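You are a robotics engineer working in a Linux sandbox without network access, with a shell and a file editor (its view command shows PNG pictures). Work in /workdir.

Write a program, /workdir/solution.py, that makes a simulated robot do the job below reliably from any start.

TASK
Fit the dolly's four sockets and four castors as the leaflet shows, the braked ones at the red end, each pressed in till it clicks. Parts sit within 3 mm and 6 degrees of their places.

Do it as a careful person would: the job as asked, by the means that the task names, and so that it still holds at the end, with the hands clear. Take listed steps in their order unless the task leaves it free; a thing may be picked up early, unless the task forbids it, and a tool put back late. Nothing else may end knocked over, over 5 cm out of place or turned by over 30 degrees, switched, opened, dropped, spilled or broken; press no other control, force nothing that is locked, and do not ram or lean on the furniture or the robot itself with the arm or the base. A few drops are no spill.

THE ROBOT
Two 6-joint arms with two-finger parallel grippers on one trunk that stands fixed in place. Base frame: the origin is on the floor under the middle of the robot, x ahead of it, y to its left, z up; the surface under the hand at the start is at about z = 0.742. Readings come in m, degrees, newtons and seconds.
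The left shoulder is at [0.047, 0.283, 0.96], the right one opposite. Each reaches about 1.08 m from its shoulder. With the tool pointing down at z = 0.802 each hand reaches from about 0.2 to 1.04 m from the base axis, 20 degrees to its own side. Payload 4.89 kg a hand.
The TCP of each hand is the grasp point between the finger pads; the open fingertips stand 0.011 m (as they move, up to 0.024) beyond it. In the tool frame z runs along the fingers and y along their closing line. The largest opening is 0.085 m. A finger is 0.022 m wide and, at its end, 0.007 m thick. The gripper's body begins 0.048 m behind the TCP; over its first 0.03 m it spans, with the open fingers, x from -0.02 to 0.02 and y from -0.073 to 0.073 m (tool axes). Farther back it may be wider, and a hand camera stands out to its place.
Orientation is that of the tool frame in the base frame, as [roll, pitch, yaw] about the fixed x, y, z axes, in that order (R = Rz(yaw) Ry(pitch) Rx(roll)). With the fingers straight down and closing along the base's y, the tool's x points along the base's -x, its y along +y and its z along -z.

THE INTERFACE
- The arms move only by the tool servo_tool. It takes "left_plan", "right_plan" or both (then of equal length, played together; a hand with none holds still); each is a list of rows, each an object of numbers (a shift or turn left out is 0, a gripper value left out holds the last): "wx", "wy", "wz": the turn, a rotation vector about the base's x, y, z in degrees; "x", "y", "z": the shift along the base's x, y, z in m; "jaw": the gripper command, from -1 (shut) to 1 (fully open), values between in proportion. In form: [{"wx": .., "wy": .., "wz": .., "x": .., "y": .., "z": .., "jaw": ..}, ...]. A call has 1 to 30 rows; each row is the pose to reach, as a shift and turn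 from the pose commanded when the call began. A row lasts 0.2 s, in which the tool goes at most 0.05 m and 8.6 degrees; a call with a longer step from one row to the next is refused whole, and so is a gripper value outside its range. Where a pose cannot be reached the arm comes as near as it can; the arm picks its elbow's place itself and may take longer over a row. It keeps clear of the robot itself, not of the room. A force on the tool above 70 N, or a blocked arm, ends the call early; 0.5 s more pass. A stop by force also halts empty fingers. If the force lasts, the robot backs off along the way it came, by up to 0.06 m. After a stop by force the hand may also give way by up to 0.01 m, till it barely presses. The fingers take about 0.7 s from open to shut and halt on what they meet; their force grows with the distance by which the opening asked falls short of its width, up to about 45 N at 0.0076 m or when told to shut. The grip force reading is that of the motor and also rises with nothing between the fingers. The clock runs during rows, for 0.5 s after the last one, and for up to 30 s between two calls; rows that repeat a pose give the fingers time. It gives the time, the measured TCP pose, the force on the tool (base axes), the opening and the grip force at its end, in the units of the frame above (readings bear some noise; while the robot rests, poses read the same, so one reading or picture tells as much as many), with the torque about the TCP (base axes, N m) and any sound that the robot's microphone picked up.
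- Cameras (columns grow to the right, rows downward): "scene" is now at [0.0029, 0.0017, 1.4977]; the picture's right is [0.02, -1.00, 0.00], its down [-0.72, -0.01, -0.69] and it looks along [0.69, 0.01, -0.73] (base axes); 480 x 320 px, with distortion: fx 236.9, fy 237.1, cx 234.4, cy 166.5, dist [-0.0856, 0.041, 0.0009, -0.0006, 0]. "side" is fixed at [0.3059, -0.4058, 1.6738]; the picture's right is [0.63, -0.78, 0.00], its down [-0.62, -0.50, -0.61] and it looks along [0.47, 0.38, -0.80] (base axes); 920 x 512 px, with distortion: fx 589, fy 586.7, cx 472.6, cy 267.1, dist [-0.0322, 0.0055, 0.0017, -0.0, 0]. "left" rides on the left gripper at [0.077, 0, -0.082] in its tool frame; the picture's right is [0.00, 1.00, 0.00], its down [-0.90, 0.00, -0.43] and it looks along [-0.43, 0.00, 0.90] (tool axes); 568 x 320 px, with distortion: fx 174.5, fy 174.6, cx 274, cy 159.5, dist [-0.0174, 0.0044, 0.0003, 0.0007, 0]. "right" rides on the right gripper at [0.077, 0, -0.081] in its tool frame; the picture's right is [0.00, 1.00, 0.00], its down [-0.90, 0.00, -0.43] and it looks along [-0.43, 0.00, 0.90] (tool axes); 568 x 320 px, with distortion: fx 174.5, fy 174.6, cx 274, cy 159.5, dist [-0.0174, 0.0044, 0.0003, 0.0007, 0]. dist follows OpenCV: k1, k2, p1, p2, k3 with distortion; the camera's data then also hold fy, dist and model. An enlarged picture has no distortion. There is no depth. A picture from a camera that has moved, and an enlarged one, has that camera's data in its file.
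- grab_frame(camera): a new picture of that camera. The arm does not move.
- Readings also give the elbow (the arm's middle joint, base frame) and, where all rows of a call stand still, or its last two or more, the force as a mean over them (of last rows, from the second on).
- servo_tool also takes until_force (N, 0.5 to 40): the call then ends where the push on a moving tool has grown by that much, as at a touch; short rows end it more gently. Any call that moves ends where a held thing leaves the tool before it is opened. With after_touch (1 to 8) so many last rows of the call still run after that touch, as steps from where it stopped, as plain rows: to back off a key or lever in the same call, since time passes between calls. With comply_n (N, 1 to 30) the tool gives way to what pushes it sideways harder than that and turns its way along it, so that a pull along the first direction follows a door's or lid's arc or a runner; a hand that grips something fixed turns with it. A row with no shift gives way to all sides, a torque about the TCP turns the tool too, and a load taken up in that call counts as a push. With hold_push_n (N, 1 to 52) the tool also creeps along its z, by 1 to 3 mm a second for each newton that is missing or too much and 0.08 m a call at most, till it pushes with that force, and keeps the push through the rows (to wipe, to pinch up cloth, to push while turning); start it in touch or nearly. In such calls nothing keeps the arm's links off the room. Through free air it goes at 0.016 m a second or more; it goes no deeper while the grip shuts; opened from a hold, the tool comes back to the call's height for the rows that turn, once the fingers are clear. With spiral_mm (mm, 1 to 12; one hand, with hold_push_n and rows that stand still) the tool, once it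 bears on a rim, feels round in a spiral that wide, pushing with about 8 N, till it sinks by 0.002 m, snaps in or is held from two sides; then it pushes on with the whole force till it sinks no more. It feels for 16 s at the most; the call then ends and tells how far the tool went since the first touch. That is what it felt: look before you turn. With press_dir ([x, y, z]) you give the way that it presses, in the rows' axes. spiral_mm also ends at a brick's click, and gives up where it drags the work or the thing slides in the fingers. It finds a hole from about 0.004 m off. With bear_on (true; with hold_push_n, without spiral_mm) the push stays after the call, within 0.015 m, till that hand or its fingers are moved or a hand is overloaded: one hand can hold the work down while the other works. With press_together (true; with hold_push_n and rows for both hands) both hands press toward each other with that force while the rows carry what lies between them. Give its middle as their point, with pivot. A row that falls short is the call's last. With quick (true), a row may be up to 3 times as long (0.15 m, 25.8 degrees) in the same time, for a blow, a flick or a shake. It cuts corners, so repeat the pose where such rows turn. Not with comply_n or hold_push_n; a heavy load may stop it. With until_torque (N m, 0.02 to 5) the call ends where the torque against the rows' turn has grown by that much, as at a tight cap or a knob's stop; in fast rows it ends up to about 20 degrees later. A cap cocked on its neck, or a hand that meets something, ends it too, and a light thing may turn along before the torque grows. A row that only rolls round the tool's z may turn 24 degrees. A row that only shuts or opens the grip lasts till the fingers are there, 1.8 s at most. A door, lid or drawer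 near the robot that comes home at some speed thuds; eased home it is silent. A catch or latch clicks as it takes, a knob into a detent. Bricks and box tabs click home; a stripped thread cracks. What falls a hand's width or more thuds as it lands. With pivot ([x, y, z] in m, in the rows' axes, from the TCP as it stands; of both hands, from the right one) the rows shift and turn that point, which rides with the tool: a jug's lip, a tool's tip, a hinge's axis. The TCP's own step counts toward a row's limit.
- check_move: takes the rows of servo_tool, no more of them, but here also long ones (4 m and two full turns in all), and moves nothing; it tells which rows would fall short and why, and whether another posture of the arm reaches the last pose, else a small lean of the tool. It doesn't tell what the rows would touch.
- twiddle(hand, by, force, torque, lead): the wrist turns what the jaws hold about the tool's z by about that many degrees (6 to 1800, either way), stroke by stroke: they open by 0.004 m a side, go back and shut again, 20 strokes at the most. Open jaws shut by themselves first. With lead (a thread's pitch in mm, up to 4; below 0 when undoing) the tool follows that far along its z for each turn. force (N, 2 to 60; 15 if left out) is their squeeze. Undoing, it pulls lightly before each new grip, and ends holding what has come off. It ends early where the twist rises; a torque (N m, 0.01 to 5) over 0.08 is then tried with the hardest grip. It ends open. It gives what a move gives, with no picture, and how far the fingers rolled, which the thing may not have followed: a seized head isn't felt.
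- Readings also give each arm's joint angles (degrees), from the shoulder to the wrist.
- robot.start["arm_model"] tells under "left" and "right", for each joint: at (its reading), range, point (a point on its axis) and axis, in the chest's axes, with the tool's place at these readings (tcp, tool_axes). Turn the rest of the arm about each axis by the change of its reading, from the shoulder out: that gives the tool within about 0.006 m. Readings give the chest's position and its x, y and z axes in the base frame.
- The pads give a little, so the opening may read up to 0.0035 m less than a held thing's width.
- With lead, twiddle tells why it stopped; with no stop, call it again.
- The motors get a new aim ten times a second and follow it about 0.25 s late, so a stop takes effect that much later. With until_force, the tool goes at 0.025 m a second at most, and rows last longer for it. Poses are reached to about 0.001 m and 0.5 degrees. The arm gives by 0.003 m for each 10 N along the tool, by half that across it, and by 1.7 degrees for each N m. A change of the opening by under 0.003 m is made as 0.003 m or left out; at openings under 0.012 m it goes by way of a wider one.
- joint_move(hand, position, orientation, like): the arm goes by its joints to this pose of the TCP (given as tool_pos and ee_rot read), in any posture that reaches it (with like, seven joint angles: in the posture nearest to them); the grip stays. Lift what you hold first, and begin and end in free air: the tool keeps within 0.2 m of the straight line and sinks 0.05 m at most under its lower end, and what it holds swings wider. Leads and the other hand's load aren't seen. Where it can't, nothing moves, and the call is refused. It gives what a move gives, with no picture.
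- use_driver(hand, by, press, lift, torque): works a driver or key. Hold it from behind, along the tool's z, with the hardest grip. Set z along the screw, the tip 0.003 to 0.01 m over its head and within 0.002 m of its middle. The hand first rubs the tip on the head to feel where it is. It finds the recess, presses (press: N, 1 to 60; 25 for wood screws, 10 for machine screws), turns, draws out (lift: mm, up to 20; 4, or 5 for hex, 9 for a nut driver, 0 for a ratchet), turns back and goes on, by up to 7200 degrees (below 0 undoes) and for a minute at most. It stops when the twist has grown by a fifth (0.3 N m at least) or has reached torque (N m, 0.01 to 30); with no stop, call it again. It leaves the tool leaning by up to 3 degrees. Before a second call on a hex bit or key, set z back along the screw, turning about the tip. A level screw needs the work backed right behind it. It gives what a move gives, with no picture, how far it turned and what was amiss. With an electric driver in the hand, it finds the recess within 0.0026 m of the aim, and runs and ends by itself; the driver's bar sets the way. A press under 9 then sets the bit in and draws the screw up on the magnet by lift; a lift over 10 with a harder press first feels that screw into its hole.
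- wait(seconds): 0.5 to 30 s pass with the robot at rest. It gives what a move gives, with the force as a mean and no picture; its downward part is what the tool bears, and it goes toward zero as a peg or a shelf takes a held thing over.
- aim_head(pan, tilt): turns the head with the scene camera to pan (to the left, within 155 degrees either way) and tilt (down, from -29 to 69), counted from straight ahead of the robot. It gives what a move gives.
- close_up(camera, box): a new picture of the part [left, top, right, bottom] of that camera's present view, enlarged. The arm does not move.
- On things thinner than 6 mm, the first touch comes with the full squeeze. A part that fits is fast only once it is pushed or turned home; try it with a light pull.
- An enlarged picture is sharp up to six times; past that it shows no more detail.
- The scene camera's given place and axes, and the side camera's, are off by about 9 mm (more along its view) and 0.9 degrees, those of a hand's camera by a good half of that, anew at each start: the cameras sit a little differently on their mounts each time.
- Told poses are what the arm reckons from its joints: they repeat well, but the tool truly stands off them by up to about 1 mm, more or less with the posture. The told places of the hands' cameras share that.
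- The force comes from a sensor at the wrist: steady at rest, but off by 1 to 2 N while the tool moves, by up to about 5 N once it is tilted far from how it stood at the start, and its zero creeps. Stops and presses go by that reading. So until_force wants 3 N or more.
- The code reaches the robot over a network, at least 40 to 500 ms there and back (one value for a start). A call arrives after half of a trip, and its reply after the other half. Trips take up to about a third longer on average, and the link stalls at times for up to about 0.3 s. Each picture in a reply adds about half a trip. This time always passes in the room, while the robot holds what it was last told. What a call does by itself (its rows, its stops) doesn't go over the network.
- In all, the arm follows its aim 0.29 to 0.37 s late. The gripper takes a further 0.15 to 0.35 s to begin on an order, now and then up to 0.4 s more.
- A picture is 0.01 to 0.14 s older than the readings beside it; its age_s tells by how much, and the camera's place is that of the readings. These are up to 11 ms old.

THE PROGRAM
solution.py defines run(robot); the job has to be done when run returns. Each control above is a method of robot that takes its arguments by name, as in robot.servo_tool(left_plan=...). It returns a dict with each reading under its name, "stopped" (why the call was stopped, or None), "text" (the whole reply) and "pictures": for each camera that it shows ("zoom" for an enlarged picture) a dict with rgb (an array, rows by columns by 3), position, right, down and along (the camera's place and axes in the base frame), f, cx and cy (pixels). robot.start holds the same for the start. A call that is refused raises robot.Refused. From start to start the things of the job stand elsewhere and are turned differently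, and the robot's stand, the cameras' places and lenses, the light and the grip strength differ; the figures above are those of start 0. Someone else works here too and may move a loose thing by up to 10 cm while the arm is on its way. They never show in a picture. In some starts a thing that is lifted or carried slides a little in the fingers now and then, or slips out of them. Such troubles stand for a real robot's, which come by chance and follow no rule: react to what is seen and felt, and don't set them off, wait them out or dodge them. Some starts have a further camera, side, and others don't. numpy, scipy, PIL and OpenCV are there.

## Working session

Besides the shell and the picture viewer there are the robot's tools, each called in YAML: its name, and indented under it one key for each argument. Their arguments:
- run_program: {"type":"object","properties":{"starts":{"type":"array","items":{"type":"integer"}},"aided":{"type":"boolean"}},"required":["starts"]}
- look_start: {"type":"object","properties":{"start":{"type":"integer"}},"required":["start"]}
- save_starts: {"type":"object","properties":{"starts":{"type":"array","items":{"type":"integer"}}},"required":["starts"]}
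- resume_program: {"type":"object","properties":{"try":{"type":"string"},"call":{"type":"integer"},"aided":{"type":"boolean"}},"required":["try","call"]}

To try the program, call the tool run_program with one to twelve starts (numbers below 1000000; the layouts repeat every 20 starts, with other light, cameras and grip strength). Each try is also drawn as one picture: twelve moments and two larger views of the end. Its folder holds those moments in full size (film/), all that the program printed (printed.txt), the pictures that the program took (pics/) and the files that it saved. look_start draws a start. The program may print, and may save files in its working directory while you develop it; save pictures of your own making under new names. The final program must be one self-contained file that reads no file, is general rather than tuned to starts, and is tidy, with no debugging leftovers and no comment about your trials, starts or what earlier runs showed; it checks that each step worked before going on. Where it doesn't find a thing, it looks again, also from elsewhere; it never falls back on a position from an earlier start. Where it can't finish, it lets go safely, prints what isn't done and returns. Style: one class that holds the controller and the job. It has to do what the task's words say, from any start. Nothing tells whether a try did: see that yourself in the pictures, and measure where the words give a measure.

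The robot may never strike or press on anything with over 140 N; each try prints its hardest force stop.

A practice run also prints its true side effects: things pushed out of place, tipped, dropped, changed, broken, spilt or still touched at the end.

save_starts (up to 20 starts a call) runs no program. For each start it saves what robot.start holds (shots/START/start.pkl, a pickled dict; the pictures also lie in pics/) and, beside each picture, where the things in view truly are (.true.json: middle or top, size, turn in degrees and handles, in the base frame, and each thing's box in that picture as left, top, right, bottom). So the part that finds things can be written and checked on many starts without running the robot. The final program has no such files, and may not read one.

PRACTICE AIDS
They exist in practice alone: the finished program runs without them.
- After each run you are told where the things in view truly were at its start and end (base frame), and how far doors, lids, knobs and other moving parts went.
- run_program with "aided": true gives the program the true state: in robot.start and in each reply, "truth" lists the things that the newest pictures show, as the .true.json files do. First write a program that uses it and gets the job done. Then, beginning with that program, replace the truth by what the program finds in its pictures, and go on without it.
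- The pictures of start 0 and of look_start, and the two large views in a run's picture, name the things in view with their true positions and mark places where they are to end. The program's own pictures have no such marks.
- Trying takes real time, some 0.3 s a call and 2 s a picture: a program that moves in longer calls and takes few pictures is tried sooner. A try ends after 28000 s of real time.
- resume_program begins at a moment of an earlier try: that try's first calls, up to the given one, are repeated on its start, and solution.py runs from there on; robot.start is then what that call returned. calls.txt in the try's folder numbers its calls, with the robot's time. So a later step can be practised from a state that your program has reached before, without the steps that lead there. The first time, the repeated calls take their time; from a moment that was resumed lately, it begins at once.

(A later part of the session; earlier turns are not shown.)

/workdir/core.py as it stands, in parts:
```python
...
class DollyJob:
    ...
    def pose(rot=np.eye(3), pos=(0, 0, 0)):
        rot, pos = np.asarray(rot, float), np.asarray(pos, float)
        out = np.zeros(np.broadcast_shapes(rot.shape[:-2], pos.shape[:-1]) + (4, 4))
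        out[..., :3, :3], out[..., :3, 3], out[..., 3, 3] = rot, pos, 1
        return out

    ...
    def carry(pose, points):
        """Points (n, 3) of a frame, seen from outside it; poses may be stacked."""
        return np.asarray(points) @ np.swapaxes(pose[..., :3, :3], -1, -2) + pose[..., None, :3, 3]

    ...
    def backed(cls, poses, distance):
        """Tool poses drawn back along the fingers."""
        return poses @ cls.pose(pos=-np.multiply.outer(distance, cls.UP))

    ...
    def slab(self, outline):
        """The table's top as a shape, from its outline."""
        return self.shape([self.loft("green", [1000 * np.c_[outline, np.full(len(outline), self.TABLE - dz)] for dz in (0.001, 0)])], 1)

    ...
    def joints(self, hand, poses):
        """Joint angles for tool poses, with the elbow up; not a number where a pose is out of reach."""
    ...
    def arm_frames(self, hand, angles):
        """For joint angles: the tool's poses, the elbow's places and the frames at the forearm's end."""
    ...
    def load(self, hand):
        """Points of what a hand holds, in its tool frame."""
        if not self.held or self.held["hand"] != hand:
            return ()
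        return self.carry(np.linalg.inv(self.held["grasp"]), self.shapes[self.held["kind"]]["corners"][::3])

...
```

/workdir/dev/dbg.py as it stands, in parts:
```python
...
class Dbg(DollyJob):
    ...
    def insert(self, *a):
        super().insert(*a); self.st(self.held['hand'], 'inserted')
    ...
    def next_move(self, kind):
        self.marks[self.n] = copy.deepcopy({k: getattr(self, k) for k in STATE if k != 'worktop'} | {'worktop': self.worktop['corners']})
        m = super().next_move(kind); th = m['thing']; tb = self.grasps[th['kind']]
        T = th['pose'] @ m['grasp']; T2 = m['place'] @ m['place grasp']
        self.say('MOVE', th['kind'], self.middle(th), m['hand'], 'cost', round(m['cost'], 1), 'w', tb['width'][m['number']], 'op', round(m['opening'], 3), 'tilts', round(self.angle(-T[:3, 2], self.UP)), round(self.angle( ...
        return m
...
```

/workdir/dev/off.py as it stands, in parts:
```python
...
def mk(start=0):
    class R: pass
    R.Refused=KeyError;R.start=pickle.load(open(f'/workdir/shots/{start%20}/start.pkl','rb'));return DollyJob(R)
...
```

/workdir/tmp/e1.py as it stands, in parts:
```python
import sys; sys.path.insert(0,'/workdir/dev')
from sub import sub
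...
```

run_program:
  starts: [302,303,305,306,307,308,309,311,312,313,314,315]
  aided: true

```text
start 302: the program ran to its end; ended at 871 s after 359 calls; force stops 0; side effects: none; picture: runs/020_start302/film.png
truly, at the start (base frame, m): dolly board middle [0.585, -0.016, 0.763], turned -75.0 degrees; castor socket middle [0.672, 0.389, 0.758], turned 129.0 degrees; castor socket middle [0.767, 0.372, 0.758], turned -57.0 degrees; castor socket middle [0.592, 0.24, 0.773], turned -95.0 degrees; castor socket middle [0.798, 0.31, 0.758], turned 35.0 degrees; braked castor middle [0.531, -0.283, 0.757], turned 158.0 degrees; braked castor middle [0.608, -0.506, 0.756], turned -158.0 degrees; plain castor middle [0.732, -0.283, 0.789], turned -90.0 degrees; plain castor middle [0.502, -0.393, 0.757], turned -8.0 degrees; castor holder middle [0.68, -0.315, 0.754], turned -90.0 degrees; socket holder middle [0.629, 0.271, 0.756], turned -95.0 degrees
truly, at the end (base frame, m): dolly board middle [0.585, -0.016, 0.763], turned -75.0 degrees; castor socket middle [0.7, -0.115, 0.776], turned 179.0 degrees; castor socket middle [0.47, 0.082, 0.776], turned -91.0 degrees; castor socket middle [0.635, 0.127, 0.776], turned -105.0 degrees; castor socket middle [0.536, -0.159, 0.776], turned 19.0 degrees; braked castor middle [0.64, 0.107, 0.815], turned -75.0 degrees; braked castor middle [0.476, 0.063, 0.815], turned -75.0 degrees; plain castor middle [0.539, -0.172, 0.815], turned -75.0 degrees; plain castor middle [0.703, -0.127, 0.815], turned -75.0 degrees
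Setback: the part has slipped out of the fingers.
Setback: the part has slipped out of the fingers.

start 303: the program ran to its end; ended at 883 s after 366 calls; force stops 0; side effects: none; picture: runs/020_start303/film.png
truly, at the start (base frame, m): dolly board middle [0.674, 0.043, 0.763], turned 14.0 degrees; castor socket middle [0.564, 0.435, 0.758], turned 42.0 degrees; castor socket middle [0.787, 0.368, 0.773], turned 52.0 degrees; castor socket middle [0.686, 0.307, 0.773], turned -140.0 degrees; castor socket middle [0.767, 0.296, 0.773], turned -83.0 degrees; braked castor middle [0.693, -0.158, 0.757], turned -154.0 degrees; braked castor middle [0.77, -0.398, 0.756], turned 101.0 degrees; plain castor middle [0.892, -0.241, 0.757], turned 155.0 degrees; plain castor middle [0.655, -0.259, 0.757], turned -22.0 degrees; castor holder middle [0.774, -0.275, 0.754], turned -91.0 degrees; socket holder middle [0.729, 0.326, 0.756], turned -83.0 degrees
truly, at the end (base frame, m): dolly board middle [0.674, 0.043, 0.763], turned 14.0 degrees; castor socket middle [0.816, -0.01, 0.776], turned -108.0 degrees; castor socket middle [0.532, 0.095, 0.776], turned -14.0 degrees; castor socket middle [0.573, -0.07, 0.776], turned -56.0 degrees; castor socket middle [0.775, 0.155, 0.776], turned 82.0 degrees; braked castor middle [0.593, -0.065, 0.815], turned 14.0 degrees; braked castor middle [0.552, 0.1, 0.815], turned 14.0 degrees; plain castor middle [0.788, 0.158, 0.815], turned 14.0 degrees; plain castor middle [0.828, -0.007, 0.815], turned 14.0 degrees
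Setback: the fingers met something on the way to a part.

start 305: the program ran to its end; ended at 663 s after 293 calls; force stops 0; side effects: none; picture: runs/020_start305/film.png
truly, at the start (base frame, m): dolly board middle [0.762, 0.122, 0.763], turned 90.0 degrees; castor socket middle [0.622, 0.456, 0.773], turned -93.0 degrees; castor socket middle [0.672, 0.472, 0.758], turned -126.0 degrees; castor socket middle [0.606, 0.353, 0.773], turned 61.0 degrees; castor socket middle [0.829, 0.358, 0.758], turned -62.0 degrees; braked castor middle [0.509, -0.064, 0.756], turned -18.0 degrees; braked castor middle [0.611, -0.196, 0.772], turned 85.0 degrees; plain castor middle [0.831, -0.139, 0.789], turned -80.0 degrees; plain castor middle [0.744, -0.246, 0.789], turned -80.0 degrees; socket holder middle [0.666, 0.387, 0.756], turned -99.0 degrees; castor holder middle [0.785, -0.179, 0.754], turned -80.0 degrees
truly, at the end (base frame, m): dolly board middle [0.763, 0.121, 0.763], turned 90.0 degrees; castor socket middle [0.678, -0.004, 0.776], turned -81.0 degrees; castor socket middle [0.678, 0.246, 0.776], turned -50.0 degrees; castor socket middle [0.848, 0.246, 0.776], turned -69.0 degrees; castor socket middle [0.848, -0.004, 0.776], turned 15.0 degrees; braked castor middle [0.678, 0.016, 0.815], turned 90.0 degrees; braked castor middle [0.848, 0.016, 0.815], turned 90.0 degrees; plain castor middle [0.678, 0.259, 0.815], turned 89.0 degrees; plain castor middle [0.847, 0.259, 0.815], turned 93.0 degrees; socket holder middle [0.666, 0.387, 0.756], turned -99.0 degrees

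start 306: the program ran to its end; ended at 800 s after 310 calls; force stops 0; side effects: none; picture: runs/020_start306/film.png
truly, at the start (base frame, m): dolly board middle [0.768, 0.105, 0.763], turned -26.0 degrees; castor socket middle [0.663, 0.424, 0.758], turned 70.0 degrees; castor socket middle [0.785, 0.504, 0.758], turned 104.0 degrees; castor socket middle [0.74, 0.373, 0.773], turned -17.0 degrees; castor socket middle [0.854, 0.397, 0.773], turned -111.0 degrees; braked castor middle [0.736, -0.125, 0.789], turned -153.0 degrees; braked castor middle [1.013, -0.294, 0.756], turned -99.0 degrees; plain castor middle [0.946, -0.175, 0.757], turned -21.0 degrees; plain castor middle [0.758, -0.35, 0.757], turned -86.0 degrees; castor holder middle [0.755, -0.21, 0.754], turned -88.0 degrees; socket holder middle [0.805, 0.397, 0.756], turned -96.0 degrees
truly, at the end (base frame, m): dolly board middle [0.767, 0.107, 0.763], turned -26.0 degrees; castor socket middle [0.617, 0.086, 0.776], turned -6.0 degrees; castor socket middle [0.841, -0.025, 0.776], turned 78.0 degrees; castor socket middle [0.692, 0.238, 0.776], turned -5.0 degrees; castor socket middle [0.916, 0.127, 0.776], turned 115.0 degrees; braked castor middle [0.635, 0.077, 0.815], turned -27.0 degrees; braked castor middle [0.71, 0.229, 0.815], turned -26.0 degrees; plain castor middle [0.853, -0.031, 0.815], turned -26.0 degrees; plain castor middle [0.928, 0.122, 0.815], turned -26.0 degrees
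Setback: the part has slipped out of the fingers.

start 307: the program ran to its end; ended at 807 s after 284 calls; force stops 0; side effects: none; picture: runs/020_start307/film.png
truly, at the start (base frame, m): dolly board middle [0.76, 0.039, 0.763], turned -70.0 degrees; castor socket middle [0.687, 0.422, 0.758], turned -73.0 degrees; castor socket middle [0.789, 0.431, 0.758], turned -83.0 degrees; castor socket middle [0.697, 0.271, 0.773], turned 83.0 degrees; castor socket middle [0.803, 0.334, 0.753], turned 125.0 degrees; braked castor middle [0.696, -0.301, 0.789], turned -72.0 degrees; braked castor middle [0.89, -0.323, 0.757], turned -97.0 degrees; plain castor middle [0.826, -0.241, 0.789], turned 159.0 degrees; plain castor middle [0.642, -0.462, 0.757], turned -88.0 degrees; socket holder middle [0.72, 0.335, 0.756], turned -90.0 degrees; castor holder middle [0.753, -0.307, 0.754], turned -72.0 degrees
truly, at the end (base frame, m): dolly board middle [0.76, 0.04, 0.763], turned -70.0 degrees; castor socket middle [0.637, 0.128, 0.776], turned 6.0 degrees; castor socket middle [0.797, 0.186, 0.776], turned 148.0 degrees; castor socket middle [0.723, -0.107, 0.776], turned 94.0 degrees; castor socket middle [0.883, -0.049, 0.776], turned 92.0 degrees; braked castor middle [0.644, 0.109, 0.815], turned -70.0 degrees; braked castor middle [0.804, 0.167, 0.815], turned -70.0 degrees; plain castor middle [0.727, -0.119, 0.815], turned -70.0 degrees; plain castor middle [0.887, -0.061, 0.815], turned -70.0 degrees

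start 308: the program ran to its end; ended at 816 s after 324 calls; force stops 0; side effects: none; picture: runs/020_start308/film.png
truly, at the start (base frame, m): dolly board middle [0.707, -0.017, 0.763], turned -99.0 degrees; castor socket middle [0.655, 0.38, 0.758], turned 144.0 degrees; castor socket middle [0.805, 0.357, 0.758], turned -173.0 degrees; castor socket middle [0.606, 0.291, 0.758], turned 130.0 degrees; castor socket middle [0.813, 0.208, 0.773], turned 164.0 degrees; braked castor middle [0.572, -0.271, 0.756], turned 127.0 degrees; braked castor middle [0.888, -0.48, 0.756], turned 111.0 degrees; plain castor middle [0.852, -0.29, 0.757], turned 163.0 degrees; plain castor middle [0.578, -0.411, 0.757], turned -168.0 degrees; socket holder middle [0.759, 0.265, 0.756], turned -85.0 degrees; castor holder middle [0.73, -0.315, 0.754], turned -90.0 degrees
truly, at the end (base frame, m): dolly board middle [0.708, -0.017, 0.763], turned -99.0 degrees; castor socket middle [0.812, 0.093, 0.776], turned -30.0 degrees; castor socket middle [0.644, 0.12, 0.776], turned -119.0 degrees; castor socket middle [0.771, -0.154, 0.776], turned 127.0 degrees; castor socket middle [0.604, -0.127, 0.776], turned -12.0 degrees; braked castor middle [0.641, 0.1, 0.815], turned -99.0 degrees; braked castor middle [0.809, 0.073, 0.815], turned -99.0 degrees; plain castor middle [0.769, -0.167, 0.815], turned -100.0 degrees; plain castor middle [0.601, -0.139, 0.815], turned -99.0 degrees

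start 309: the program ran to its end; ended at 1083 s after 408 calls; force stops 0; side effects: none; picture: runs/020_start309/film.png
truly, at the start (base frame, m): dolly board middle [0.641, 0.038, 0.763], turned 14.0 degrees; castor socket middle [0.676, 0.329, 0.773], turned -93.0 degrees; castor socket middle [0.74, 0.395, 0.758], turned 23.0 degrees; castor socket middle [0.621, 0.254, 0.758], turned -20.0 degrees; castor socket middle [0.812, 0.254, 0.753], turned 99.0 degrees; braked castor middle [0.606, -0.24, 0.789], turned -123.0 degrees; braked castor middle [0.847, -0.475, 0.756], turned -42.0 degrees; plain castor middle [0.845, -0.329, 0.757], turned -26.0 degrees; plain castor middle [0.532, -0.349, 0.757], turned 35.0 degrees; castor holder middle [0.637, -0.288, 0.754], turned -123.0 degrees; socket holder middle [0.724, 0.29, 0.756], turned -93.0 degrees
truly, at the end (base frame, m): dolly board middle [0.641, 0.038, 0.763], turned 14.0 degrees; castor socket middle [0.499, 0.09, 0.776], turned -151.0 degrees; castor socket middle [0.742, 0.15, 0.776], turned -92.0 degrees; castor socket middle [0.54, -0.075, 0.776], turned -152.0 degrees; castor socket middle [0.782, -0.015, 0.776], turned 121.0 degrees; braked castor middle [0.559, -0.07, 0.815], turned 13.0 degrees; braked castor middle [0.518, 0.095, 0.815], turned 14.0 degrees; plain castor middle [0.795, -0.012, 0.815], turned 14.0 degrees; plain castor middle [0.754, 0.153, 0.815], turned 14.0 degrees
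Setback: the part has slipped out of the fingers.
Setback: the left hand did not arrive (None).
Setback: the left hand did not arrive (None).
Setback: the left hand did not arrive (None).
Setback: the left hand did not arrive (None).
Setback: the part has slipped out of the fingers.

start 311: the program ran to its end; ended at 922 s after 414 calls; force stops 0; side effects: none; picture: runs/020_start311/film.png
truly, at the start (base frame, m): dolly board middle [0.771, 0.001, 0.763], turned -91.0 degrees; castor socket middle [0.63, 0.356, 0.758], turned -145.0 degrees; castor socket middle [0.762, 0.383, 0.758], turned 92.0 degrees; castor socket middle [0.706, 0.199, 0.753], turned -172.0 degrees; castor socket middle [0.81, 0.247, 0.758], turned -142.0 degrees; braked castor middle [0.55, -0.224, 0.756], turned -23.0 degrees; braked castor middle [0.705, -0.426, 0.783], turned 40.0 degrees; plain castor middle [0.873, -0.24, 0.757], turned -169.0 degrees; plain castor middle [0.594, -0.382, 0.789], turned -97.0 degrees; castor holder middle [0.653, -0.33, 0.754], turned -97.0 degrees; socket holder middle [0.72, 0.285, 0.756], turned -90.0 degrees
truly, at the end (base frame, m): dolly board middle [0.77, 0.0, 0.763], turned -91.0 degrees; castor socket middle [0.687, 0.126, 0.776], turned 14.0 degrees; castor socket middle [0.684, -0.124, 0.776], turned 18.0 degrees; castor socket middle [0.854, -0.125, 0.776], turned -151.0 degrees; castor socket middle [0.857, 0.125, 0.776], turned 19.0 degrees; braked castor middle [0.856, 0.105, 0.815], turned -90.0 degrees; braked castor middle [0.687, 0.106, 0.815], turned -90.0 degrees; plain castor middle [0.854, -0.138, 0.815], turned -91.0 degrees; plain castor middle [0.684, -0.137, 0.815], turned -90.0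 degrees
Setback: the fingers did not close on the part as they should.

start 312: the program ran to its end; ended at 467 s after 180 calls; force stops 0; side effects: none; picture: runs/020_start312/film.png
truly, at the start (base frame, m): dolly board middle [0.595, 0.03, 0.763], turned -170.0 degrees; castor socket middle [0.545, 0.334, 0.758], turned 45.0 degrees; castor socket middle [0.754, 0.307, 0.758], turned -90.0 degrees; castor socket middle [0.58, 0.27, 0.758], turned -88.0 degrees; castor socket middle [0.66, 0.257, 0.773], turned 120.0 degrees; braked castor middle [0.471, -0.192, 0.762], turned -155.0 degrees; braked castor middle [0.701, -0.265, 0.757], turned 148.0 degrees; plain castor middle [0.849, -0.212, 0.757], turned -136.0 degrees; plain castor middle [0.528, -0.35, 0.789], turned -80.0 degrees; castor holder middle [0.569, -0.284, 0.754], turned -80.0 degrees; socket holder middle [0.67, 0.285, 0.756], turned -90.0 degrees
truly, at the end (base frame, m): dolly board middle [0.596, 0.03, 0.763], turned -170.0 degrees; castor socket middle [0.497, 0.248, 0.754], turned 85.0 degrees; castor socket middle [0.734, -0.032, 0.776], turned 83.0 degrees; castor socket middle [0.704, 0.135, 0.776], turned 43.0 degrees; castor socket middle [0.458, 0.091, 0.776], turned 23.0 degrees; braked castor middle [0.471, -0.192, 0.762], turned -155.0 degrees; braked castor middle [0.701, -0.265, 0.757], turned 148.0 degrees; plain castor middle [0.849, -0.212, 0.757], turned -136.0 degrees; plain castor middle [0.528, -0.35, 0.789], turned -80.0 degrees; socket holder middle [0.67, 0.285, 0.756], turned -90.0 degrees
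Setback: the right hand did not arrive (None).
Setback: the right hand did not arrive (None).
Setback: the right hand did not arrive (None).
Setback: the right hand did not arrive (None).
Setback: the right hand did not arrive (None).
Setback: the right hand did not arrive (None).
Setback: the right hand did not arrive (None).
Not done: the socket part at hole 4 is not fitted.
Not done: the braked part at hole 1 is not fitted.
Not done: the braked part at hole 2 is not fitted.
Not done: the plain part at hole 3 is not fitted.
Not done: the plain part at hole 4 is not fitted.

start 313: the program ran to its end; ended at 998 s after 405 calls; force stops 0; side effects: none; picture: runs/020_start313/film.png
truly, at the start (base frame, m): dolly board middle [0.695, 0.0, 0.763], turned -90.0 degrees; castor socket middle [0.536, 0.285, 0.758], turned -108.0 degrees; castor socket middle [0.717, 0.358, 0.758], turned -87.0 degrees; castor socket middle [0.589, 0.271, 0.773], turned -28.0 degrees; castor socket middle [0.648, 0.215, 0.758], turned 43.0 degrees; braked castor middle [0.57, -0.223, 0.772], turned 179.0 degrees; braked castor middle [0.793, -0.457, 0.769], turned 53.0 degrees; plain castor middle [0.906, -0.189, 0.757], turned 9.0 degrees; plain castor middle [0.471, -0.3, 0.757], turned 158.0 degrees; socket holder middle [0.656, 0.293, 0.756], turned -112.0 degrees; castor holder middle [0.747, -0.354, 0.754], turned -96.0 degrees; dolly leaflet middle [0.955, 0.113, 0.875], turned -91.0 degrees
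truly, at the end (base frame, m): dolly board middle [0.694, 0.001, 0.763], turned -90.0 degrees; castor socket middle [0.608, -0.124, 0.776], turned -36.0 degrees; castor socket middle [0.778, -0.124, 0.776], turned -64.0 degrees; castor socket middle [0.609, 0.126, 0.776], turned 75.0 degrees; castor socket middle [0.779, 0.126, 0.776], turned 51.0 degrees; braked castor middle [0.609, 0.106, 0.815], turned -91.0 degrees; braked castor middle [0.779, 0.106, 0.815], turned -90.0 degrees; plain castor middle [0.778, -0.137, 0.815], turned -90.0 degrees; plain castor middle [0.608, -0.137, 0.815], turned -90.0 degrees
Setback: the part has slipped out of the fingers.
Setback: the part has slipped out of the fingers.

start 314: the program ran to its end; ended at 634 s after 281 calls; force stops 0; side effects: none; picture: runs/020_start314/film.png
truly, at the start (base frame, m): dolly board middle [0.775, -0.097, 0.763], turned 4.0 degrees; castor socket middle [0.699, 0.348, 0.758], turned -96.0 degrees; castor socket middle [0.795, 0.337, 0.758], turned 66.0 degrees; castor socket middle [0.711, 0.195, 0.773], turned 53.0 degrees; castor socket middle [0.794, 0.15, 0.773], turned -7.0 degrees; braked castor middle [0.715, -0.323, 0.789], turned -88.0 degrees; braked castor middle [0.911, -0.424, 0.756], turned -162.0 degrees; plain castor middle [0.944, -0.31, 0.757], turned 4.0 degrees; plain castor middle [0.875, -0.499, 0.757], turned -94.0 degrees; socket holder middle [0.76, 0.179, 0.756], turned -125.0 degrees; castor holder middle [0.768, -0.345, 0.754], turned -88.0 degrees
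truly, at the end (base frame, m): dolly board middle [0.775, -0.098, 0.763], turned 4.0 degrees; castor socket middle [0.893, -0.003, 0.776], turned 72.0 degrees; castor socket middle [0.906, -0.173, 0.776], turned 151.0 degrees; castor socket middle [0.644, -0.022, 0.776], turned -138.0 degrees; castor socket middle [0.657, -0.192, 0.776], turned 103.0 degrees; braked castor middle [0.676, -0.19, 0.815], turned 4.0 degrees; braked castor middle [0.664, -0.021, 0.815], turned 4.0 degrees; plain castor middle [0.906, -0.002, 0.815], turned 4.0 degrees; plain castor middle [0.919, -0.172, 0.815], turned 4.0 degrees

start 315: the program ran to its end; ended at 678 s after 263 calls; force stops 0; side effects: none; picture: runs/020_start315/film.png
truly, at the start (base frame, m): dolly board middle [0.611, 0.143, 0.763], turned -179.0 degrees; castor socket middle [0.556, 0.45, 0.758], turned 43.0 degrees; castor socket middle [0.825, 0.447, 0.758], turned 59.0 degrees; castor socket middle [0.658, 0.358, 0.773], turned -43.0 degrees; castor socket middle [0.811, 0.354, 0.758], turned 17.0 degrees; braked castor middle [0.619, -0.052, 0.756], turned 30.0 degrees; braked castor middle [0.852, -0.305, 0.772], turned 168.0 degrees; plain castor middle [0.817, -0.053, 0.757], turned -148.0 degrees; plain castor middle [0.591, -0.263, 0.757], turned 120.0 degrees; castor holder middle [0.73, -0.215, 0.754], turned -90.0 degrees; socket holder middle [0.638, 0.413, 0.756], turned -85.0 degrees
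truly, at the end (base frame, m): dolly board middle [0.611, 0.142, 0.763], turned -179.0 degrees; castor socket middle [0.485, 0.226, 0.776], turned -168.0 degrees; castor socket middle [0.735, 0.229, 0.776], turned 45.0 degrees; castor socket middle [0.487, 0.056, 0.776], turned -129.0 degrees; castor socket middle [0.737, 0.059, 0.776], turned -58.0 degrees; braked castor middle [0.715, 0.229, 0.815], turned -180.0 degrees; braked castor middle [0.717, 0.059, 0.815], turned -179.0 degrees; plain castor middle [0.474, 0.056, 0.815], turned -180.0 degrees; plain castor middle [0.472, 0.226, 0.815], turned -179.0 degrees; socket holder middle [0.638, 0.413, 0.756], turned -85.0 degrees
```

```bash
cd /workdir; grep -v furn runs/020_start312/notes.txt | tail -32 | cut -c1-330; echo; grep -v furn runs/020_start309/notes.txt | grep -B6 -A3 "did not arrive" | cut -c1-330 | head -50
```

```text
 166  451 SURVEY
 167  452       follow  ['right hand out of reach, approached as far as the arm can: row 1 (row 1: the arm would meet the other arm; short by 0.04 m and 0.0 degrees)'] [0.4666 0.2494 0.7705] F [ 1 -1  1] w 0.0396
 168  453       follow  ['right hand out of reach, approached as far as the arm can: row 1 (row 1: the arm would meet the other arm; short by 0.023 m and 7.0 degrees)'] [0.4666 0.2494 0.7705] F [ 1 -1  1] w 0.0396
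Setback: the right hand did not arrive (None).
 168  453 SURVEY
 169  454       follow  ['right hand out of reach, approached as far as the arm can: row 1 (row 1: the arm would meet the other arm; short by 0.04 m and 0.0 degrees)'] [0.4666 0.2494 0.7705] F [ 1 -1  1] w 0.0396
 170  455       follow  ['right hand out of reach, approached as far as the arm can: row 1 (row 1: the arm would meet the other arm; short by 0.023 m and 7.0 degrees)'] [0.4666 0.2494 0.7705] F [ 1 -1  1] w 0.0396
Setback: the right hand did not arrive (None).
 170  455 SURVEY
 171  456       follow  ['right hand out of reach, approached as far as the arm can: row 1 (row 1: the arm would meet the other arm; short by 0.04 m and 0.0 degrees)'] [0.4666 0.2494 0.7705] F [ 1 -1  1] w 0.0396
 172  458       follow  ['right hand out of reach, approached as far as the arm can: row 1 (row 1: the arm would meet the other arm; short by 0.023 m and 7.0 degrees)'] [0.4666 0.2494 0.7705] F [ 1 -1  1] w 0.0396
Setback: the right hand did not arrive (None).
 172  458 SURVEY
 173  459       follow  ['right hand out of reach, approached as far as the arm can: row 1 (row 1: the arm would meet the other arm; short by 0.04 m and 0.0 degrees)'] [0.4666 0.2494 0.7705] F [ 1 -1  1] w 0.0396
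 174  460       follow  ['right hand out of reach, approached as far as the arm can: row 1 (row 1: the arm would meet the other arm; short by 0.023 m and 7.0 degrees)'] [0.4666 0.2494 0.7705] F [ 1 -1  1] w 0.0396
Setback: the right hand did not arrive (None).
 174  460 SURVEY
 175  461       follow  ['right hand out of reach, approached as far as the arm can: row 1 (row 1: the arm would meet the other arm; short by 0.04 m and 0.0 degrees)'] [0.4666 0.2494 0.7705] F [ 1 -1  1] w 0.0396
 176  462       follow  ['right hand out of reach, approached as far as the arm can: row 1 (row 1: the arm would meet the other arm; short by 0.023 m and 7.0 degrees)'] [0.4666 0.2494 0.7705] F [ 1 -1  1] w 0.0396
Setback: the right hand did not arrive (None).
 176  462 SURVEY
 177  464       follow  ['right hand out of reach, approached as far as the arm can: row 1 (row 1: the arm would meet the other arm; short by 0.04 m and 0.0 degrees)'] [0.4666 0.2494 0.7705] F [ 1 -1  1] w 0.0396
 178  465       follow  ['right hand out of reach, approached as far as the arm can: row 1 (row 1: the arm would meet the other arm; short by 0.023 m and 7.0 degrees)'] [0.4666 0.2494 0.7705] F [ 1 -1  1] w 0.0396
Setback: the right hand did not arrive (None).
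 179  466       follow  ['right hand out of reach, approached as far as the arm can: row 1 (row 1: the arm would meet the other arm; short by 0.04 m and 0.0 degrees)'] [0.4666 0.2494 0.7705] F [ 1 -1  1] w 0.0396
 180  467       follow  ['right hand out of reach, approached as far as the arm can: row 1 (row 1: the arm would meet the other arm; short by 0.023 m and 7.0 degrees)'] [0.4666 0.2494 0.7705] F [ 1 -1  1] w 0.0396
Not done: the socket part at hole 4 is not fitted.
Not done: the braked part at hole 1 is not fitted.
Not done: the braked part at hole 2 is not fitted.
Not done: the plain part at hole 3 is not fitted.
Not done: the plain part at hole 4 is not fitted.
 180  467 END [('socket', 0), ('socket', 1), ('socket', 2)]

 271  686       follow  3 (left   [ 0.7893 -0.013   0.8332] F [ 1 -1  0] w 0.028
 271  686     press from [ 0.7893 -0.013   0.8332] F [ 1 -1  0] M [0.1 0.1 0. ] w 0.028
 274  690       press  ['heard: snap'] [ 0.7892 -0.0126  0.8319] F [-9  4 32] w 0.028
 275  692     pressed True [ 0.7892 -0.0126  0.8319] F [ 1 -1  0] M [ 0.1 -0.  -0. ] w 0.028
 277  695 MOVE plain [ 0.5318 -0.3501  0.7571] left cost 23.0 w 0.01 op 0.019 tilts 45 47 hole None False
 278  701       follow  ['left hand out of reach, approached as far as the arm can: row 14 (row 14: the arm would meet the other arm; short by 0.035 m and 5.0 degrees)'] [ 0.4704 -0.3311  0.8248] F [ 0 -1  1] w 0.0188
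Setback: the left hand did not arrive (None).
 278  701 SURVEY
 291  727 MOVE plain [ 0.5318 -0.3501  0.7571] left cost 24.5 w 0.01 op 0.019 tilts 45 47 hole None False
 293  751       follow  ['left hand out of reach, approached as far as the arm can: row 28 (row 28: the arm would meet the other arm; short by 0.004 m and 0.0 degrees)'] [ 0.4721 -0.3214  0.8349] F [-1 -2  0] w 0.0193
Setback: the left hand did not arrive (None).
 293  751 SURVEY
 306  778 MOVE plain [ 0.5318 -0.3501  0.7571] left cost 26.0 w 0.01 op 0.019 tilts 45 47 hole None False
 308  803       follow  ['left hand out of reach, approached as far as the arm can: row 28 (row 28: the arm would meet the other arm; short by 0.005 m and 0.0 degrees)'] [ 0.4722 -0.3205  0.8355] F [ 0 -1  1] w 0.0193
Setback: the left hand did not arrive (None).
 308  803 SURVEY
 321  829 MOVE plain [ 0.5318 -0.3501  0.7571] left cost 27.5 w 0.01 op 0.019 tilts 45 47 hole None False
 323  854       follow  ['left hand out of reach, approached as far as the arm can: row 28 (row 28: the arm would meet the other arm; short by 0.004 m and 0.0 degrees)'] [ 0.4718 -0.3207  0.836 ] F [ 0 -1  1] w 0.0188
Setback: the left hand did not arrive (None).
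 323  854 SURVEY
 336  879 MOVE plain [ 0.5318 -0.3501  0.7571] left cost 22.1 w 0.01 op 0.015 tilts 3 0 hole None False
 339  904   confirm 0.64 [ 0.2  0.1 -0. ] plain [ 0.5321 -0.3499  0.7571] tilt 92 yaw 35.2 | err [ 0.1 -0.9  0.1] tilt 92 yaw 35.0
```

```bash
cd /workdir; grep -v furn runs/020_start312/notes.txt | tail -48 | head -17 | cut -c1-300; ls runs/020_start312/film; tail -22 runs/020_start312/calls.txt | cut -c1-200 | head -12; python3 - <<'E'
import pickle,numpy as np
st=pickle.load(open('shots/12/start.pkl','rb')); print(st['arm_model']['left']); print(st['arm_model'].keys())
E
```

```text
 146  404   confirm 0.86 [ 0.6 -0.1  0.4] socket [0.4586 0.0905 0.7774] tilt 0 yaw -169.9 | err [ 0.6 -0.5  0.4] tilt 0 yaw 23.0
 148  408       follow  8 (left   [0.458  0.0905 0.8175] F [0 0 1] w 0.0
 148  408     press from [0.458  0.0905 0.8175] F [0 0 1] M [-0.  0.  0.] w 0.0
 149  410       press  ['heard: snap'] [0.4576 0.0905 0.8162] F [-5  3 19] w 0.0
 150  411     pressed True [0.4576 0.0906 0.8163] F [1 0 1] M [-0.  0.  0.] w 0.0
 151  413 MOVE socket [0.5452 0.333  0.7578] right cost 11.2 w 0.0178 op 0.04 tilts 45 57 hole None False
 154  426   confirm 0.8 [-0.2  0.6  0.3] socket [0.545  0.3336 0.7581] tilt 180 yaw 158.8 | err [-0.  -0.4  0.1] tilt 180 yaw 45.0
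 157  433     took [0.5512 0.3209 0.7785] F [ 1 -1  0] M [0.2 0.1 0.1] w 0.0177
 159  440       follow  ['right hand out of reach, approached as far as the arm can: row 21 (row 21: the arm would meet the other arm; short by 0.005 m and 3.0 degrees)'] [0.475  0.2497 0.8147] F [ 1 -1  1] w 0.0177
 160  440   hold [0.74 0.74 0.74 0.74 0.7  0.51] moved 0.9 mm 0.8 deg socket [0.4982 0.2497 0.8045] tilt 81 yaw 10.6 | err [ 0.2 -0.3  0.5] tilt 80 yaw 86.0
 161  442       follow  ['right hand out of reach, approached as far as the arm can: row 1 (row 1: the arm would meet the other arm; short by 0.015 m and 1.0 degrees)'] [0.475  0.2496 0.813 ] F [ 1 -1  1] w 0.0177
 162  445       follow  14 (right   [0.4749 0.2496 0.7651] F [ 1 -1  2] w 0.0177
 164  448       follow  ['right hand out of reach, approached as far as the arm can: row 1 (row 1: the arm would meet the other arm; short by 0.005 m and 0.0 degrees)'] [0.4665 0.2495 0.7706] F [ 1 -1  1] w 0.0396
 165  450       follow  ['right hand out of reach, approached as far as the arm can: row 1 (row 1: the arm would meet the other arm; short by 0.03 m and 0.0 degrees)'] [0.4666 0.2494 0.7705] F [ 1 -1  1] w 0.0396
 166  451       follow  ['right hand out of reach, approached as far as the arm can: row 1 (row 1: the arm would meet the other arm; short by 0.022 m and 7.0 degrees)'] [0.4666 0.2494 0.7705] F [ 1 -1  1] w 0.0396
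Setback: the right hand did not arrive (None).
 166  451 SURVEY
00_0s.png
01_18s.png
02_53s.png
03_78s.png
04_112s.png
05_144s.png
06_177s.png
07_225s.png
08_290s.png
09_343s.png
10_404s.png
11_467s.png
159 439.7 s servo_tool
160 439.9 s close_up
161 441.5 s servo_tool
162 445.3 s servo_tool
163 447.1 s servo_tool
164 448.1 s servo_tool
165 449.5 s servo_tool
166 450.6 s servo_tool
167 451.8 s servo_tool
168 452.9 s servo_tool
169 454.1 s servo_tool
170 455.2 s servo_tool
{'at': [11.99, 6.54, 0.0, 106.65, 113.17, 89.96, 12.06], 'range': [[-170.0, 170.0], [-95.0, 112.0], [0.0, 0.0], [2.0, 164.0], [-66.0, 273.0], [-170.0, 170.0], [-175.0, 175.0]], 'point': [[0.06, 0.42, 0.0], [0.0313, 0.285, 0.0], [0.0313, 0.285, 0.0], [0.1059, 0.4031, 0.4222], [0.4584, 0.3282, 0.2679], [0.432, 0.204, 0.2679], [0.5298, 0.1832, 0.1679]], 'axis': [[0.0, 0.0, -1.0], [0.2077, 0.9782, 0.0], [0.0, 0.0, 0.0], [0.2077, 0.9782, 0.0], [-0.2077, -0.9782, 0.0], [0.9782, -0.2077, -0.0002], [0.0004, 0.0006, 1.0]], 'slides': [False, False, False, False, False, False, False], 'tcp': [0.5297, 0.1831, 0.0258], 'tool_axes': [[-1.0, -0.0012, 0.0004], [-0.0012, 1.0, -0.0006], [-0.0004, -0.0006, -1.0]]}
dict_keys(['left', 'right'])
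```

View /workdir/runs/020_start312/film.png

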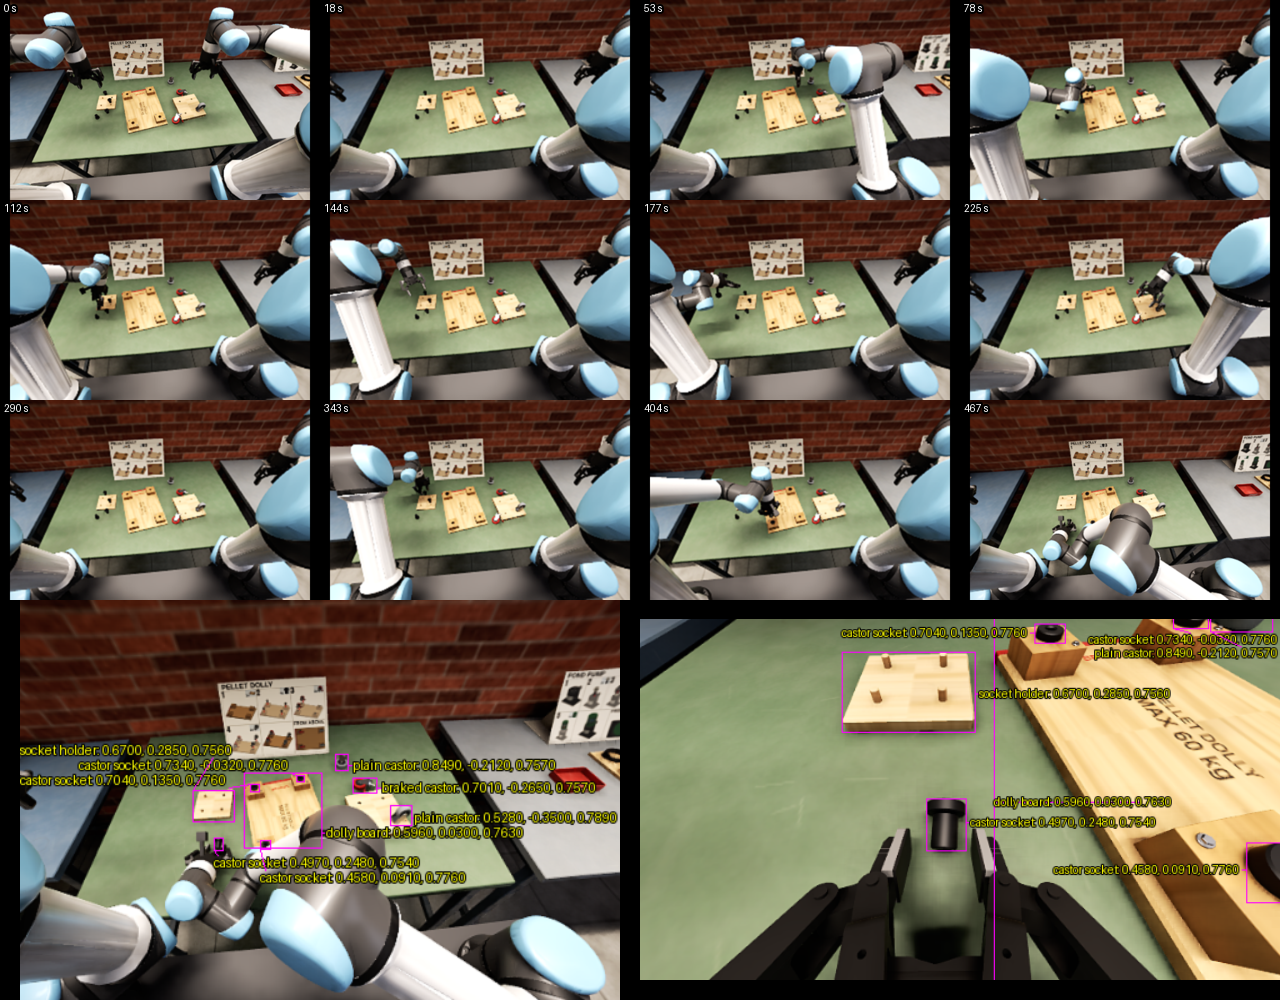

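```bash
cd /workdir; grep -h "out of reach\|REFUSED" runs/0{18,19,20}*/notes.txt | sed 's/.*(row [0-9]*: //; s/; short.*//' | sort | uniq -c; grep -c "out of reach" runs/020*/notes.txt; cat > tmp/g1.py <<'E'
import sys; sys.path.insert(0,'/workdir/dev')
from off import *
d=mk(12)
L=pickle.load(open('runs/020_start312/log.pkl','rb')); T=L[-1]['tool']
def rep(h,T):
    a=d.joints(h,T[None]); _,el,w=d.arm_frames(h,a); ac=-0.134*d.SIDE[h]
    P=d.carry(w,[(0,0,0),(0,ac,0),(0.1,ac,0)])[0]
    o='left' if h=='right' else 'right'
    ao=d.joints(o,d.pose(d.DOWN,[0.43,0.57*d.SIDE[o],1.08])[None]); _,elo,wo=d.arm_frames(o,ao)
    print(h,a.round(),'\n',P,'other',ao.round(),elo)
    sh=np.array([0.08,0.29*d.SIDE[o],0.96]); print(np.linalg.norm(P-sh,axis=1),np.linalg.norm((P-sh)[:,:2],axis=1))
rep('right',T); T=T.copy(); T[:3,3]=[0.4666,0.2494,0.7705]; rep('right',T)
M=pickle.load(open('runs/020_start309/marks.pkl','rb')); st=M[291]
for k,v in st.items(): setattr(d,k,v)
d.worktop=d.slab(st['worktop'][:len(st['worktop'])//2,:2])
m=d.next_move('plain'); T=d.backed(m['thing']['pose']@m['grasp'],0.07); print(m['hand'],m['cost'],T[:3,3]); T[:3,3]=[0.4721,-0.3214,0.8349]; rep('left',T)
E
python3 tmp/g1.py
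```

```text
     23 the arm would meet the other arm
      2 the arm would meet the robot's body
runs/020_start302/notes.txt:0
runs/020_start303/notes.txt:2
runs/020_start305/notes.txt:0
runs/020_start306/notes.txt:0
runs/020_start307/notes.txt:0
runs/020_start308/notes.txt:0
runs/020_start309/notes.txt:4
runs/020_start311/notes.txt:0
runs/020_start312/notes.txt:19
runs/020_start313/notes.txt:0
runs/020_start314/notes.txt:0
runs/020_start315/notes.txt:0
right [[  61.   56.   84.  176.   45. -134.]] 
 [[0.3544 0.1094 0.8947]
 [0.2373 0.1745 0.8947]
 [0.2767 0.2453 0.9533]] other [[-42. -15. 112.  97.  90. -42.]] [[-0.0244  0.3449  1.3697]]
[0.3349 0.2058 0.2018] [0.3285 0.1951 0.2017]
right [[  62.   61.   83.  179.   45. -133.]] 
 [[0.3472 0.1095 0.8512]
 [0.2294 0.1734 0.8512]
 [0.2683 0.245  0.9091]] other [[-42. -15. 112.  97.  90. -42.]] [[-0.0244  0.3449  1.3697]]
[0.3403 0.2185 0.2002] [0.3225 0.1895 0.1936]
left 23.027103598682437 [ 0.4394 -0.3451  0.8224]
left [[ 63.  60.  57. 128.  46.  -3.]] 
 [[ 0.383  -0.2202  0.9877]
 [ 0.2634 -0.2806  0.9877]
 [ 0.3077 -0.3684  1.0061]] other [[-42. -15. 112.  97.  90. -42.]] [[-0.0244 -0.3449  1.3697]]
[0.3122 0.1857 0.2452] [0.311  0.1837 0.2408]
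```

```bash
cd /workdir; cat > tmp/brief.sh <<'E'
#!/bin/bash
# brief.sh RUN START
grep -E "MOVE|  hold|  board|inserted|Setback|left the tool|pressed False|  confirm" /workdir/runs/$1_start$2/notes.txt | cut -c1-200 | awk '/MOVE/{printf "\n%s %s %s c%s w%s t%s/%s h%s %s|", $1,$4,$(NF-13),$(NF-11),$(NF-9),$(NF-5),$(NF-4)"/"$(NF-3),$(NF-1),$NF; next} /confirm/{printf " c%s",$4; next} /hold/{sub(/ (socket|plain|braked) .*/,""); $2=""; printf " %s |",$0; next} /  board/{next} /inserted/{printf " IN@%s",$1; next} {printf " %s",$0}' | tr -s ' '; echo
E
chmod +x tmp/brief.sh; for s in 302 303 306 309 311 313; do echo == $s; grep -B3 -A4 "^Setback: the \(part\|fingers\)" runs/020_start$s/notes.txt | grep -v furn | cut -c1-210; done
```

```text
== 302
  92  274   confirm 0.78 [0.2 0.2 0. ] socket [0.6716 0.3873 0.7578] tilt 0 yaw 134.5 | err [-0.4 -1.7 -0.2] tilt 0 yaw 129.0
  95  281     took [0.6714 0.3877 0.7866] F [-1  0  1] M [ 0.  -0.1 -0. ] w 0.0276
  96  283       follow  4 (left the held thing left the tool; the commanded pose is now the measured one  [0.6712 0.3878 0.8315] F [-1  0  0] w 0.0
Setback: the part has slipped out of the fingers.
  96  283 SURVEY
--
 236  574   confirm 0.77 [-0.4  0.1 -0.1] braked [ 0.5308 -0.2846  0.7572] tilt 92 yaw 157.7 | err [-0.2 -1.6  0.2] tilt 92 yaw 158.0
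 239  581     took [ 0.5229 -0.3098  0.7664] F [1 2 0] M [-0.2  0.   0. ] w 0.0499
 241  589       follow  25 (right the held thing left the tool; the commanded pose is now the measured one  [0.4826 0.0399 0.9165] F [0 2 0] w 0.0
Setback: the part has slipped out of the fingers.
 241  589 SURVEY
== 303
 249  590 MOVE plain [ 0.6547 -0.2607  0.7574] left cost 22.1 w 0.01 op 0.015 tilts 2 0 hole None False
 251  600   confirm 0.76 [-0.6 -0.4  0.1] plain [ 0.6543 -0.261   0.7575] tilt 92 yaw -21.3 | err [-0.7 -2.   0.5] tilt 92 yaw -22.0
 253  604       follow  10 (left   [ 0.6561 -0.2244  0.795 ] F [ 0  0 -1] w 0.0153
Setback: the fingers met something on the way to a part.
 254  606 SURVEY
== 306
 200  512   confirm 0.74 [-0.1 -0.  -0.1] braked [ 1.012  -0.2927  0.7567] tilt 90 yaw -98.5 | err [-1.   1.3  0.7] tilt 90 yaw -99.0
 203  520     took [ 0.9896 -0.2873  0.7704] F [1 1 2] M [-0.1  0.2 -0. ] w 0.0499
 204  521       follow  4 (right the held thing left the tool; the commanded pose is now the measured one  [ 0.9894 -0.2871  0.8155] F [2 0 2] w 0.0389
Setback: the part has slipped out of the fingers.
 205  528 SURVEY
== 309
 135  356   confirm 0.76 [-0.2  0.1 -0. ] socket [0.7391 0.3947 0.7573] tilt 0 yaw 111.6 | err [-0.9 -0.3 -0.7] tilt 0 yaw 23.0
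 138  363     took [0.7389 0.3949 0.7863] F [1 0 0] M [0.  0.2 0. ] w 0.028
 140  367       follow  7 (left the held thing left the tool; the commanded pose is now the measured one  [0.7991 0.217  0.848 ] F [0 0 0] w 0.0
Setback: the part has slipped out of the fingers.
 140  367 SURVEY
--
 358  954   confirm 0.87 [ 0.  -0.2  0. ] plain [0.4896 0.2409 0.7563] tilt 93 yaw 60.7 | err [ 0.6 -0.1 -0.7] tilt 92 yaw 61.0
 361  961     took [0.5125 0.2327 0.7677] F [2 0 2] M [-0.1  0.1  0.2] w 0.0501
 362  963       follow  4 (left the held thing left the tool; the commanded pose is now the measured one  [0.5123 0.2328 0.8124] F [3 0 1] w 0.0372
Setback: the part has slipped out of the fingers.
 363  967 SURVEY
== 311
 108  294     pressed True [0.6874 0.1273 0.8161] F [0 0 0] M [0.  0.1 0. ] w 0.0
 109  296 MOVE socket [0.7622 0.383  0.7568] left cost 0.0 w 0.028 op 0.05 tilts 0 0 hole 1 True
 111  302   confirm 0.72 [ 0.5 -0.1  0.1] socket [0.7627 0.383  0.7569] tilt 0 yaw 127.5 | err [ 0.7 -0.  -1.1] tilt 0 yaw 92.0
Setback: the fingers did not close on the part as they should.
 116  312 SURVEY
== 313
 304  726   confirm 0.82 [-0.2 -0.4  0.1] plain [ 0.9056 -0.1898  0.7565] tilt 93 yaw 8.5 | err [-0.4 -0.8 -0.5] tilt 92 yaw 9.0
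 307  733     took [ 0.9135 -0.2124  0.7682] F [ 1  1 -1] M [-0.   0.2  0.1] w 0.0499
 309  739       follow  16 (right the held thing left the tool; the commanded pose is now the measured one  [ 0.8488 -0.1444  0.8709] F [3 2 0] w 0.0
Setback: the part has slipped out of the fingers.
 309  739 SURVEY
--
 349  846   confirm 0.66 [ 0.3 -0.4  0.1] plain [ 0.4604 -0.      0.757 ] tilt 92 yaw 1.4 | err [-0.6  1.  -0. ] tilt 92 yaw 1.0
 352  853     took [0.4642 0.0237 0.7685] F [-1 -2  2] M [ 0.3 -0.   0.1] w 0.0499
 354  857       follow  6 (right the held thing left the tool; the commanded pose is now the measured one ['heard: thud, thud'] [ 0.4729 -0.0091  0.8556] F [-1 -1  0] w 0.0
Setback: the part has slipped out of the fingers.
 354  857 SURVEY
```

```bash
cd /workdir; grep -B2 -A3 "robot's body" runs/020_start303/notes.txt | cut -c1-280; grep MOVE runs/020_start303/notes.txt; grep MOVE runs/020_start309/notes.txt | tail -6; cat runs/020*/notes.txt | grep -E "  hold|inserted|MOVE" | awk '/MOVE/{k=$4} /  hold/{n=$1} /inserted/{c[($1-n)/2]++} END{for(i in c) print i, c[i]}' | sort -n
```

```text
 325  793     took [ 0.8917 -0.2951  0.77  ] F [ 0 -2 -1] M [0.4 0.  0. ] w 0.0099
 329  802   hold [0.81 0.8  0.45 0.63 0.4  0.37] moved 0.8 mm 0.7 deg plain [ 0.4202 -0.0961  0.812 ] tilt 91 yaw 60.2 | err [ 0.2 -0.1  1. ] tilt 91 yaw 60.0
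 330  804       follow  ["right hand out of reach, approached as far as the arm can: row 1 (row 1: the arm would meet the robot's body; short by 0.018 m and 1.0 degrees)"] [ 0.3653 -0.091   0.822 ] F [ 0 -2 -3] w 0.0099
 331  805       follow  ["right hand out of reach, approached as far as the arm can: row 2 (row 2: the arm would meet the robot's body; short by 0.007 m and 0.0 degrees)"] [ 0.3653 -0.091   0.821 ] F [ 0 -1 -3] w 0.0099
 339  820  examine [ 0.4202 -0.0961  0.811 ] plain [ 0.3654 -0.0319  0.7572] tilt 92 yaw -60.7 | err [0.4 0.1 0.2] tilt 92 yaw -61.0
 339  820 MOVE plain [ 0.3654 -0.0319  0.7572] left cost 7.6 w 0.05 op 0.072 tilts 47 45 hole 3 False
 342  836   confirm 0.79 [-0.1 -0.6  0. ] plain [ 0.3652 -0.0323  0.7572] tilt 92 yaw -60.4 | err [ 0.2 -0.3  0.2] tilt 92 yaw -61.0
  89  261 MOVE socket [0.6856 0.3068 0.7732] left cost 0.0 w 0.028 op 0.05 tilts 0 0 hole 0 True
 109  304 MOVE socket [0.786  0.3673 0.7733] left cost 0.0 w 0.028 op 0.05 tilts 0 0 hole 1 True
 129  338 MOVE socket [0.5632 0.4342 0.7579] left cost 0.0 w 0.028 op 0.05 tilts 0 0 hole 2 True
 151  378 MOVE socket [0.7665 0.2956 0.7731] left cost 0.0 w 0.028 op 0.05 tilts 0 0 hole 3 True
 178  427 MOVE braked [ 0.6931 -0.1576  0.7574] left cost 7.6 w 0.05 op 0.072 tilts 47 45 hole 0 False
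 193  468 MOVE braked [ 0.5897 -0.0605  0.8169] left cost -1.0 w 0.028 op 0.05 tilts 0 0 hole 0 True
 205  489 MOVE braked [ 0.7705 -0.398   0.7572] right cost 15.1 w 0.032 op 0.054 tilts 4 0 hole None False
 224  529 MOVE braked [ 0.4213 -0.0959  0.7566] left cost 7.7 w 0.05 op 0.072 tilts 31 60 hole 1 False
 237  569 MOVE braked [0.549  0.1046 0.8169] left cost -1.0 w 0.028 op 0.05 tilts 0 0 hole 1 True
 249  590 MOVE plain [ 0.6547 -0.2607  0.7574] left cost 22.1 w 0.01 op 0.015 tilts 2 0 hole None False
 274  657 MOVE plain [ 0.6547 -0.2611  0.7576] left cost 22.1 w 0.01 op 0.015 tilts 2 0 hole None False
 294  712 MOVE plain [ 0.4202 -0.0961  0.7575] left cost 7.6 w 0.05 op 0.072 tilts 48 45 hole 2 False
 307  755 MOVE plain [ 0.8268 -0.0038  0.8169] left cost -1.0 w 0.028 op 0.05 tilts 0 0 hole 2 True
 319  775 MOVE plain [ 0.8919 -0.2402  0.7576] right cost 28.5 w 0.01 op 0.015 tilts 57 60 hole None False
 339  820 MOVE plain [ 0.3654 -0.0319  0.7572] left cost 7.6 w 0.05 op 0.072 tilts 47 45 hole 3 False
 352  857 MOVE plain [0.7876 0.1547 0.8169] left cost -1.0 w 0.028 op 0.05 tilts 0 0 hole 3 True
 306  778 MOVE plain [ 0.5318 -0.3501  0.7571] left cost 26.0 w 0.01 op 0.019 tilts 45 47 hole None False
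 321  829 MOVE plain [ 0.5318 -0.3501  0.7571] left cost 27.5 w 0.01 op 0.019 tilts 45 47 hole None False
 336  879 MOVE plain [ 0.5318 -0.3501  0.7571] left cost 22.1 w 0.01 op 0.015 tilts 3 0 hole None False
 356  941 MOVE plain [0.4896 0.2411 0.7563] left cost 7.9 w 0.05 op 0.072 tilts 33 60 hole 3 False
 383 1020 MOVE plain [0.485  0.2358 0.7562] left cost 8.3 w 0.05 op 0.072 tilts 33 61 hole 3 False
 395 1056 MOVE plain [0.7476 0.1614 0.8169] left cost -1.0 w 0.028 op 0.05 tilts 0 0 hole 3 True
1 67
2 5
3 12
4 1
5 2
6 1
8 1
9 1
27 1
```

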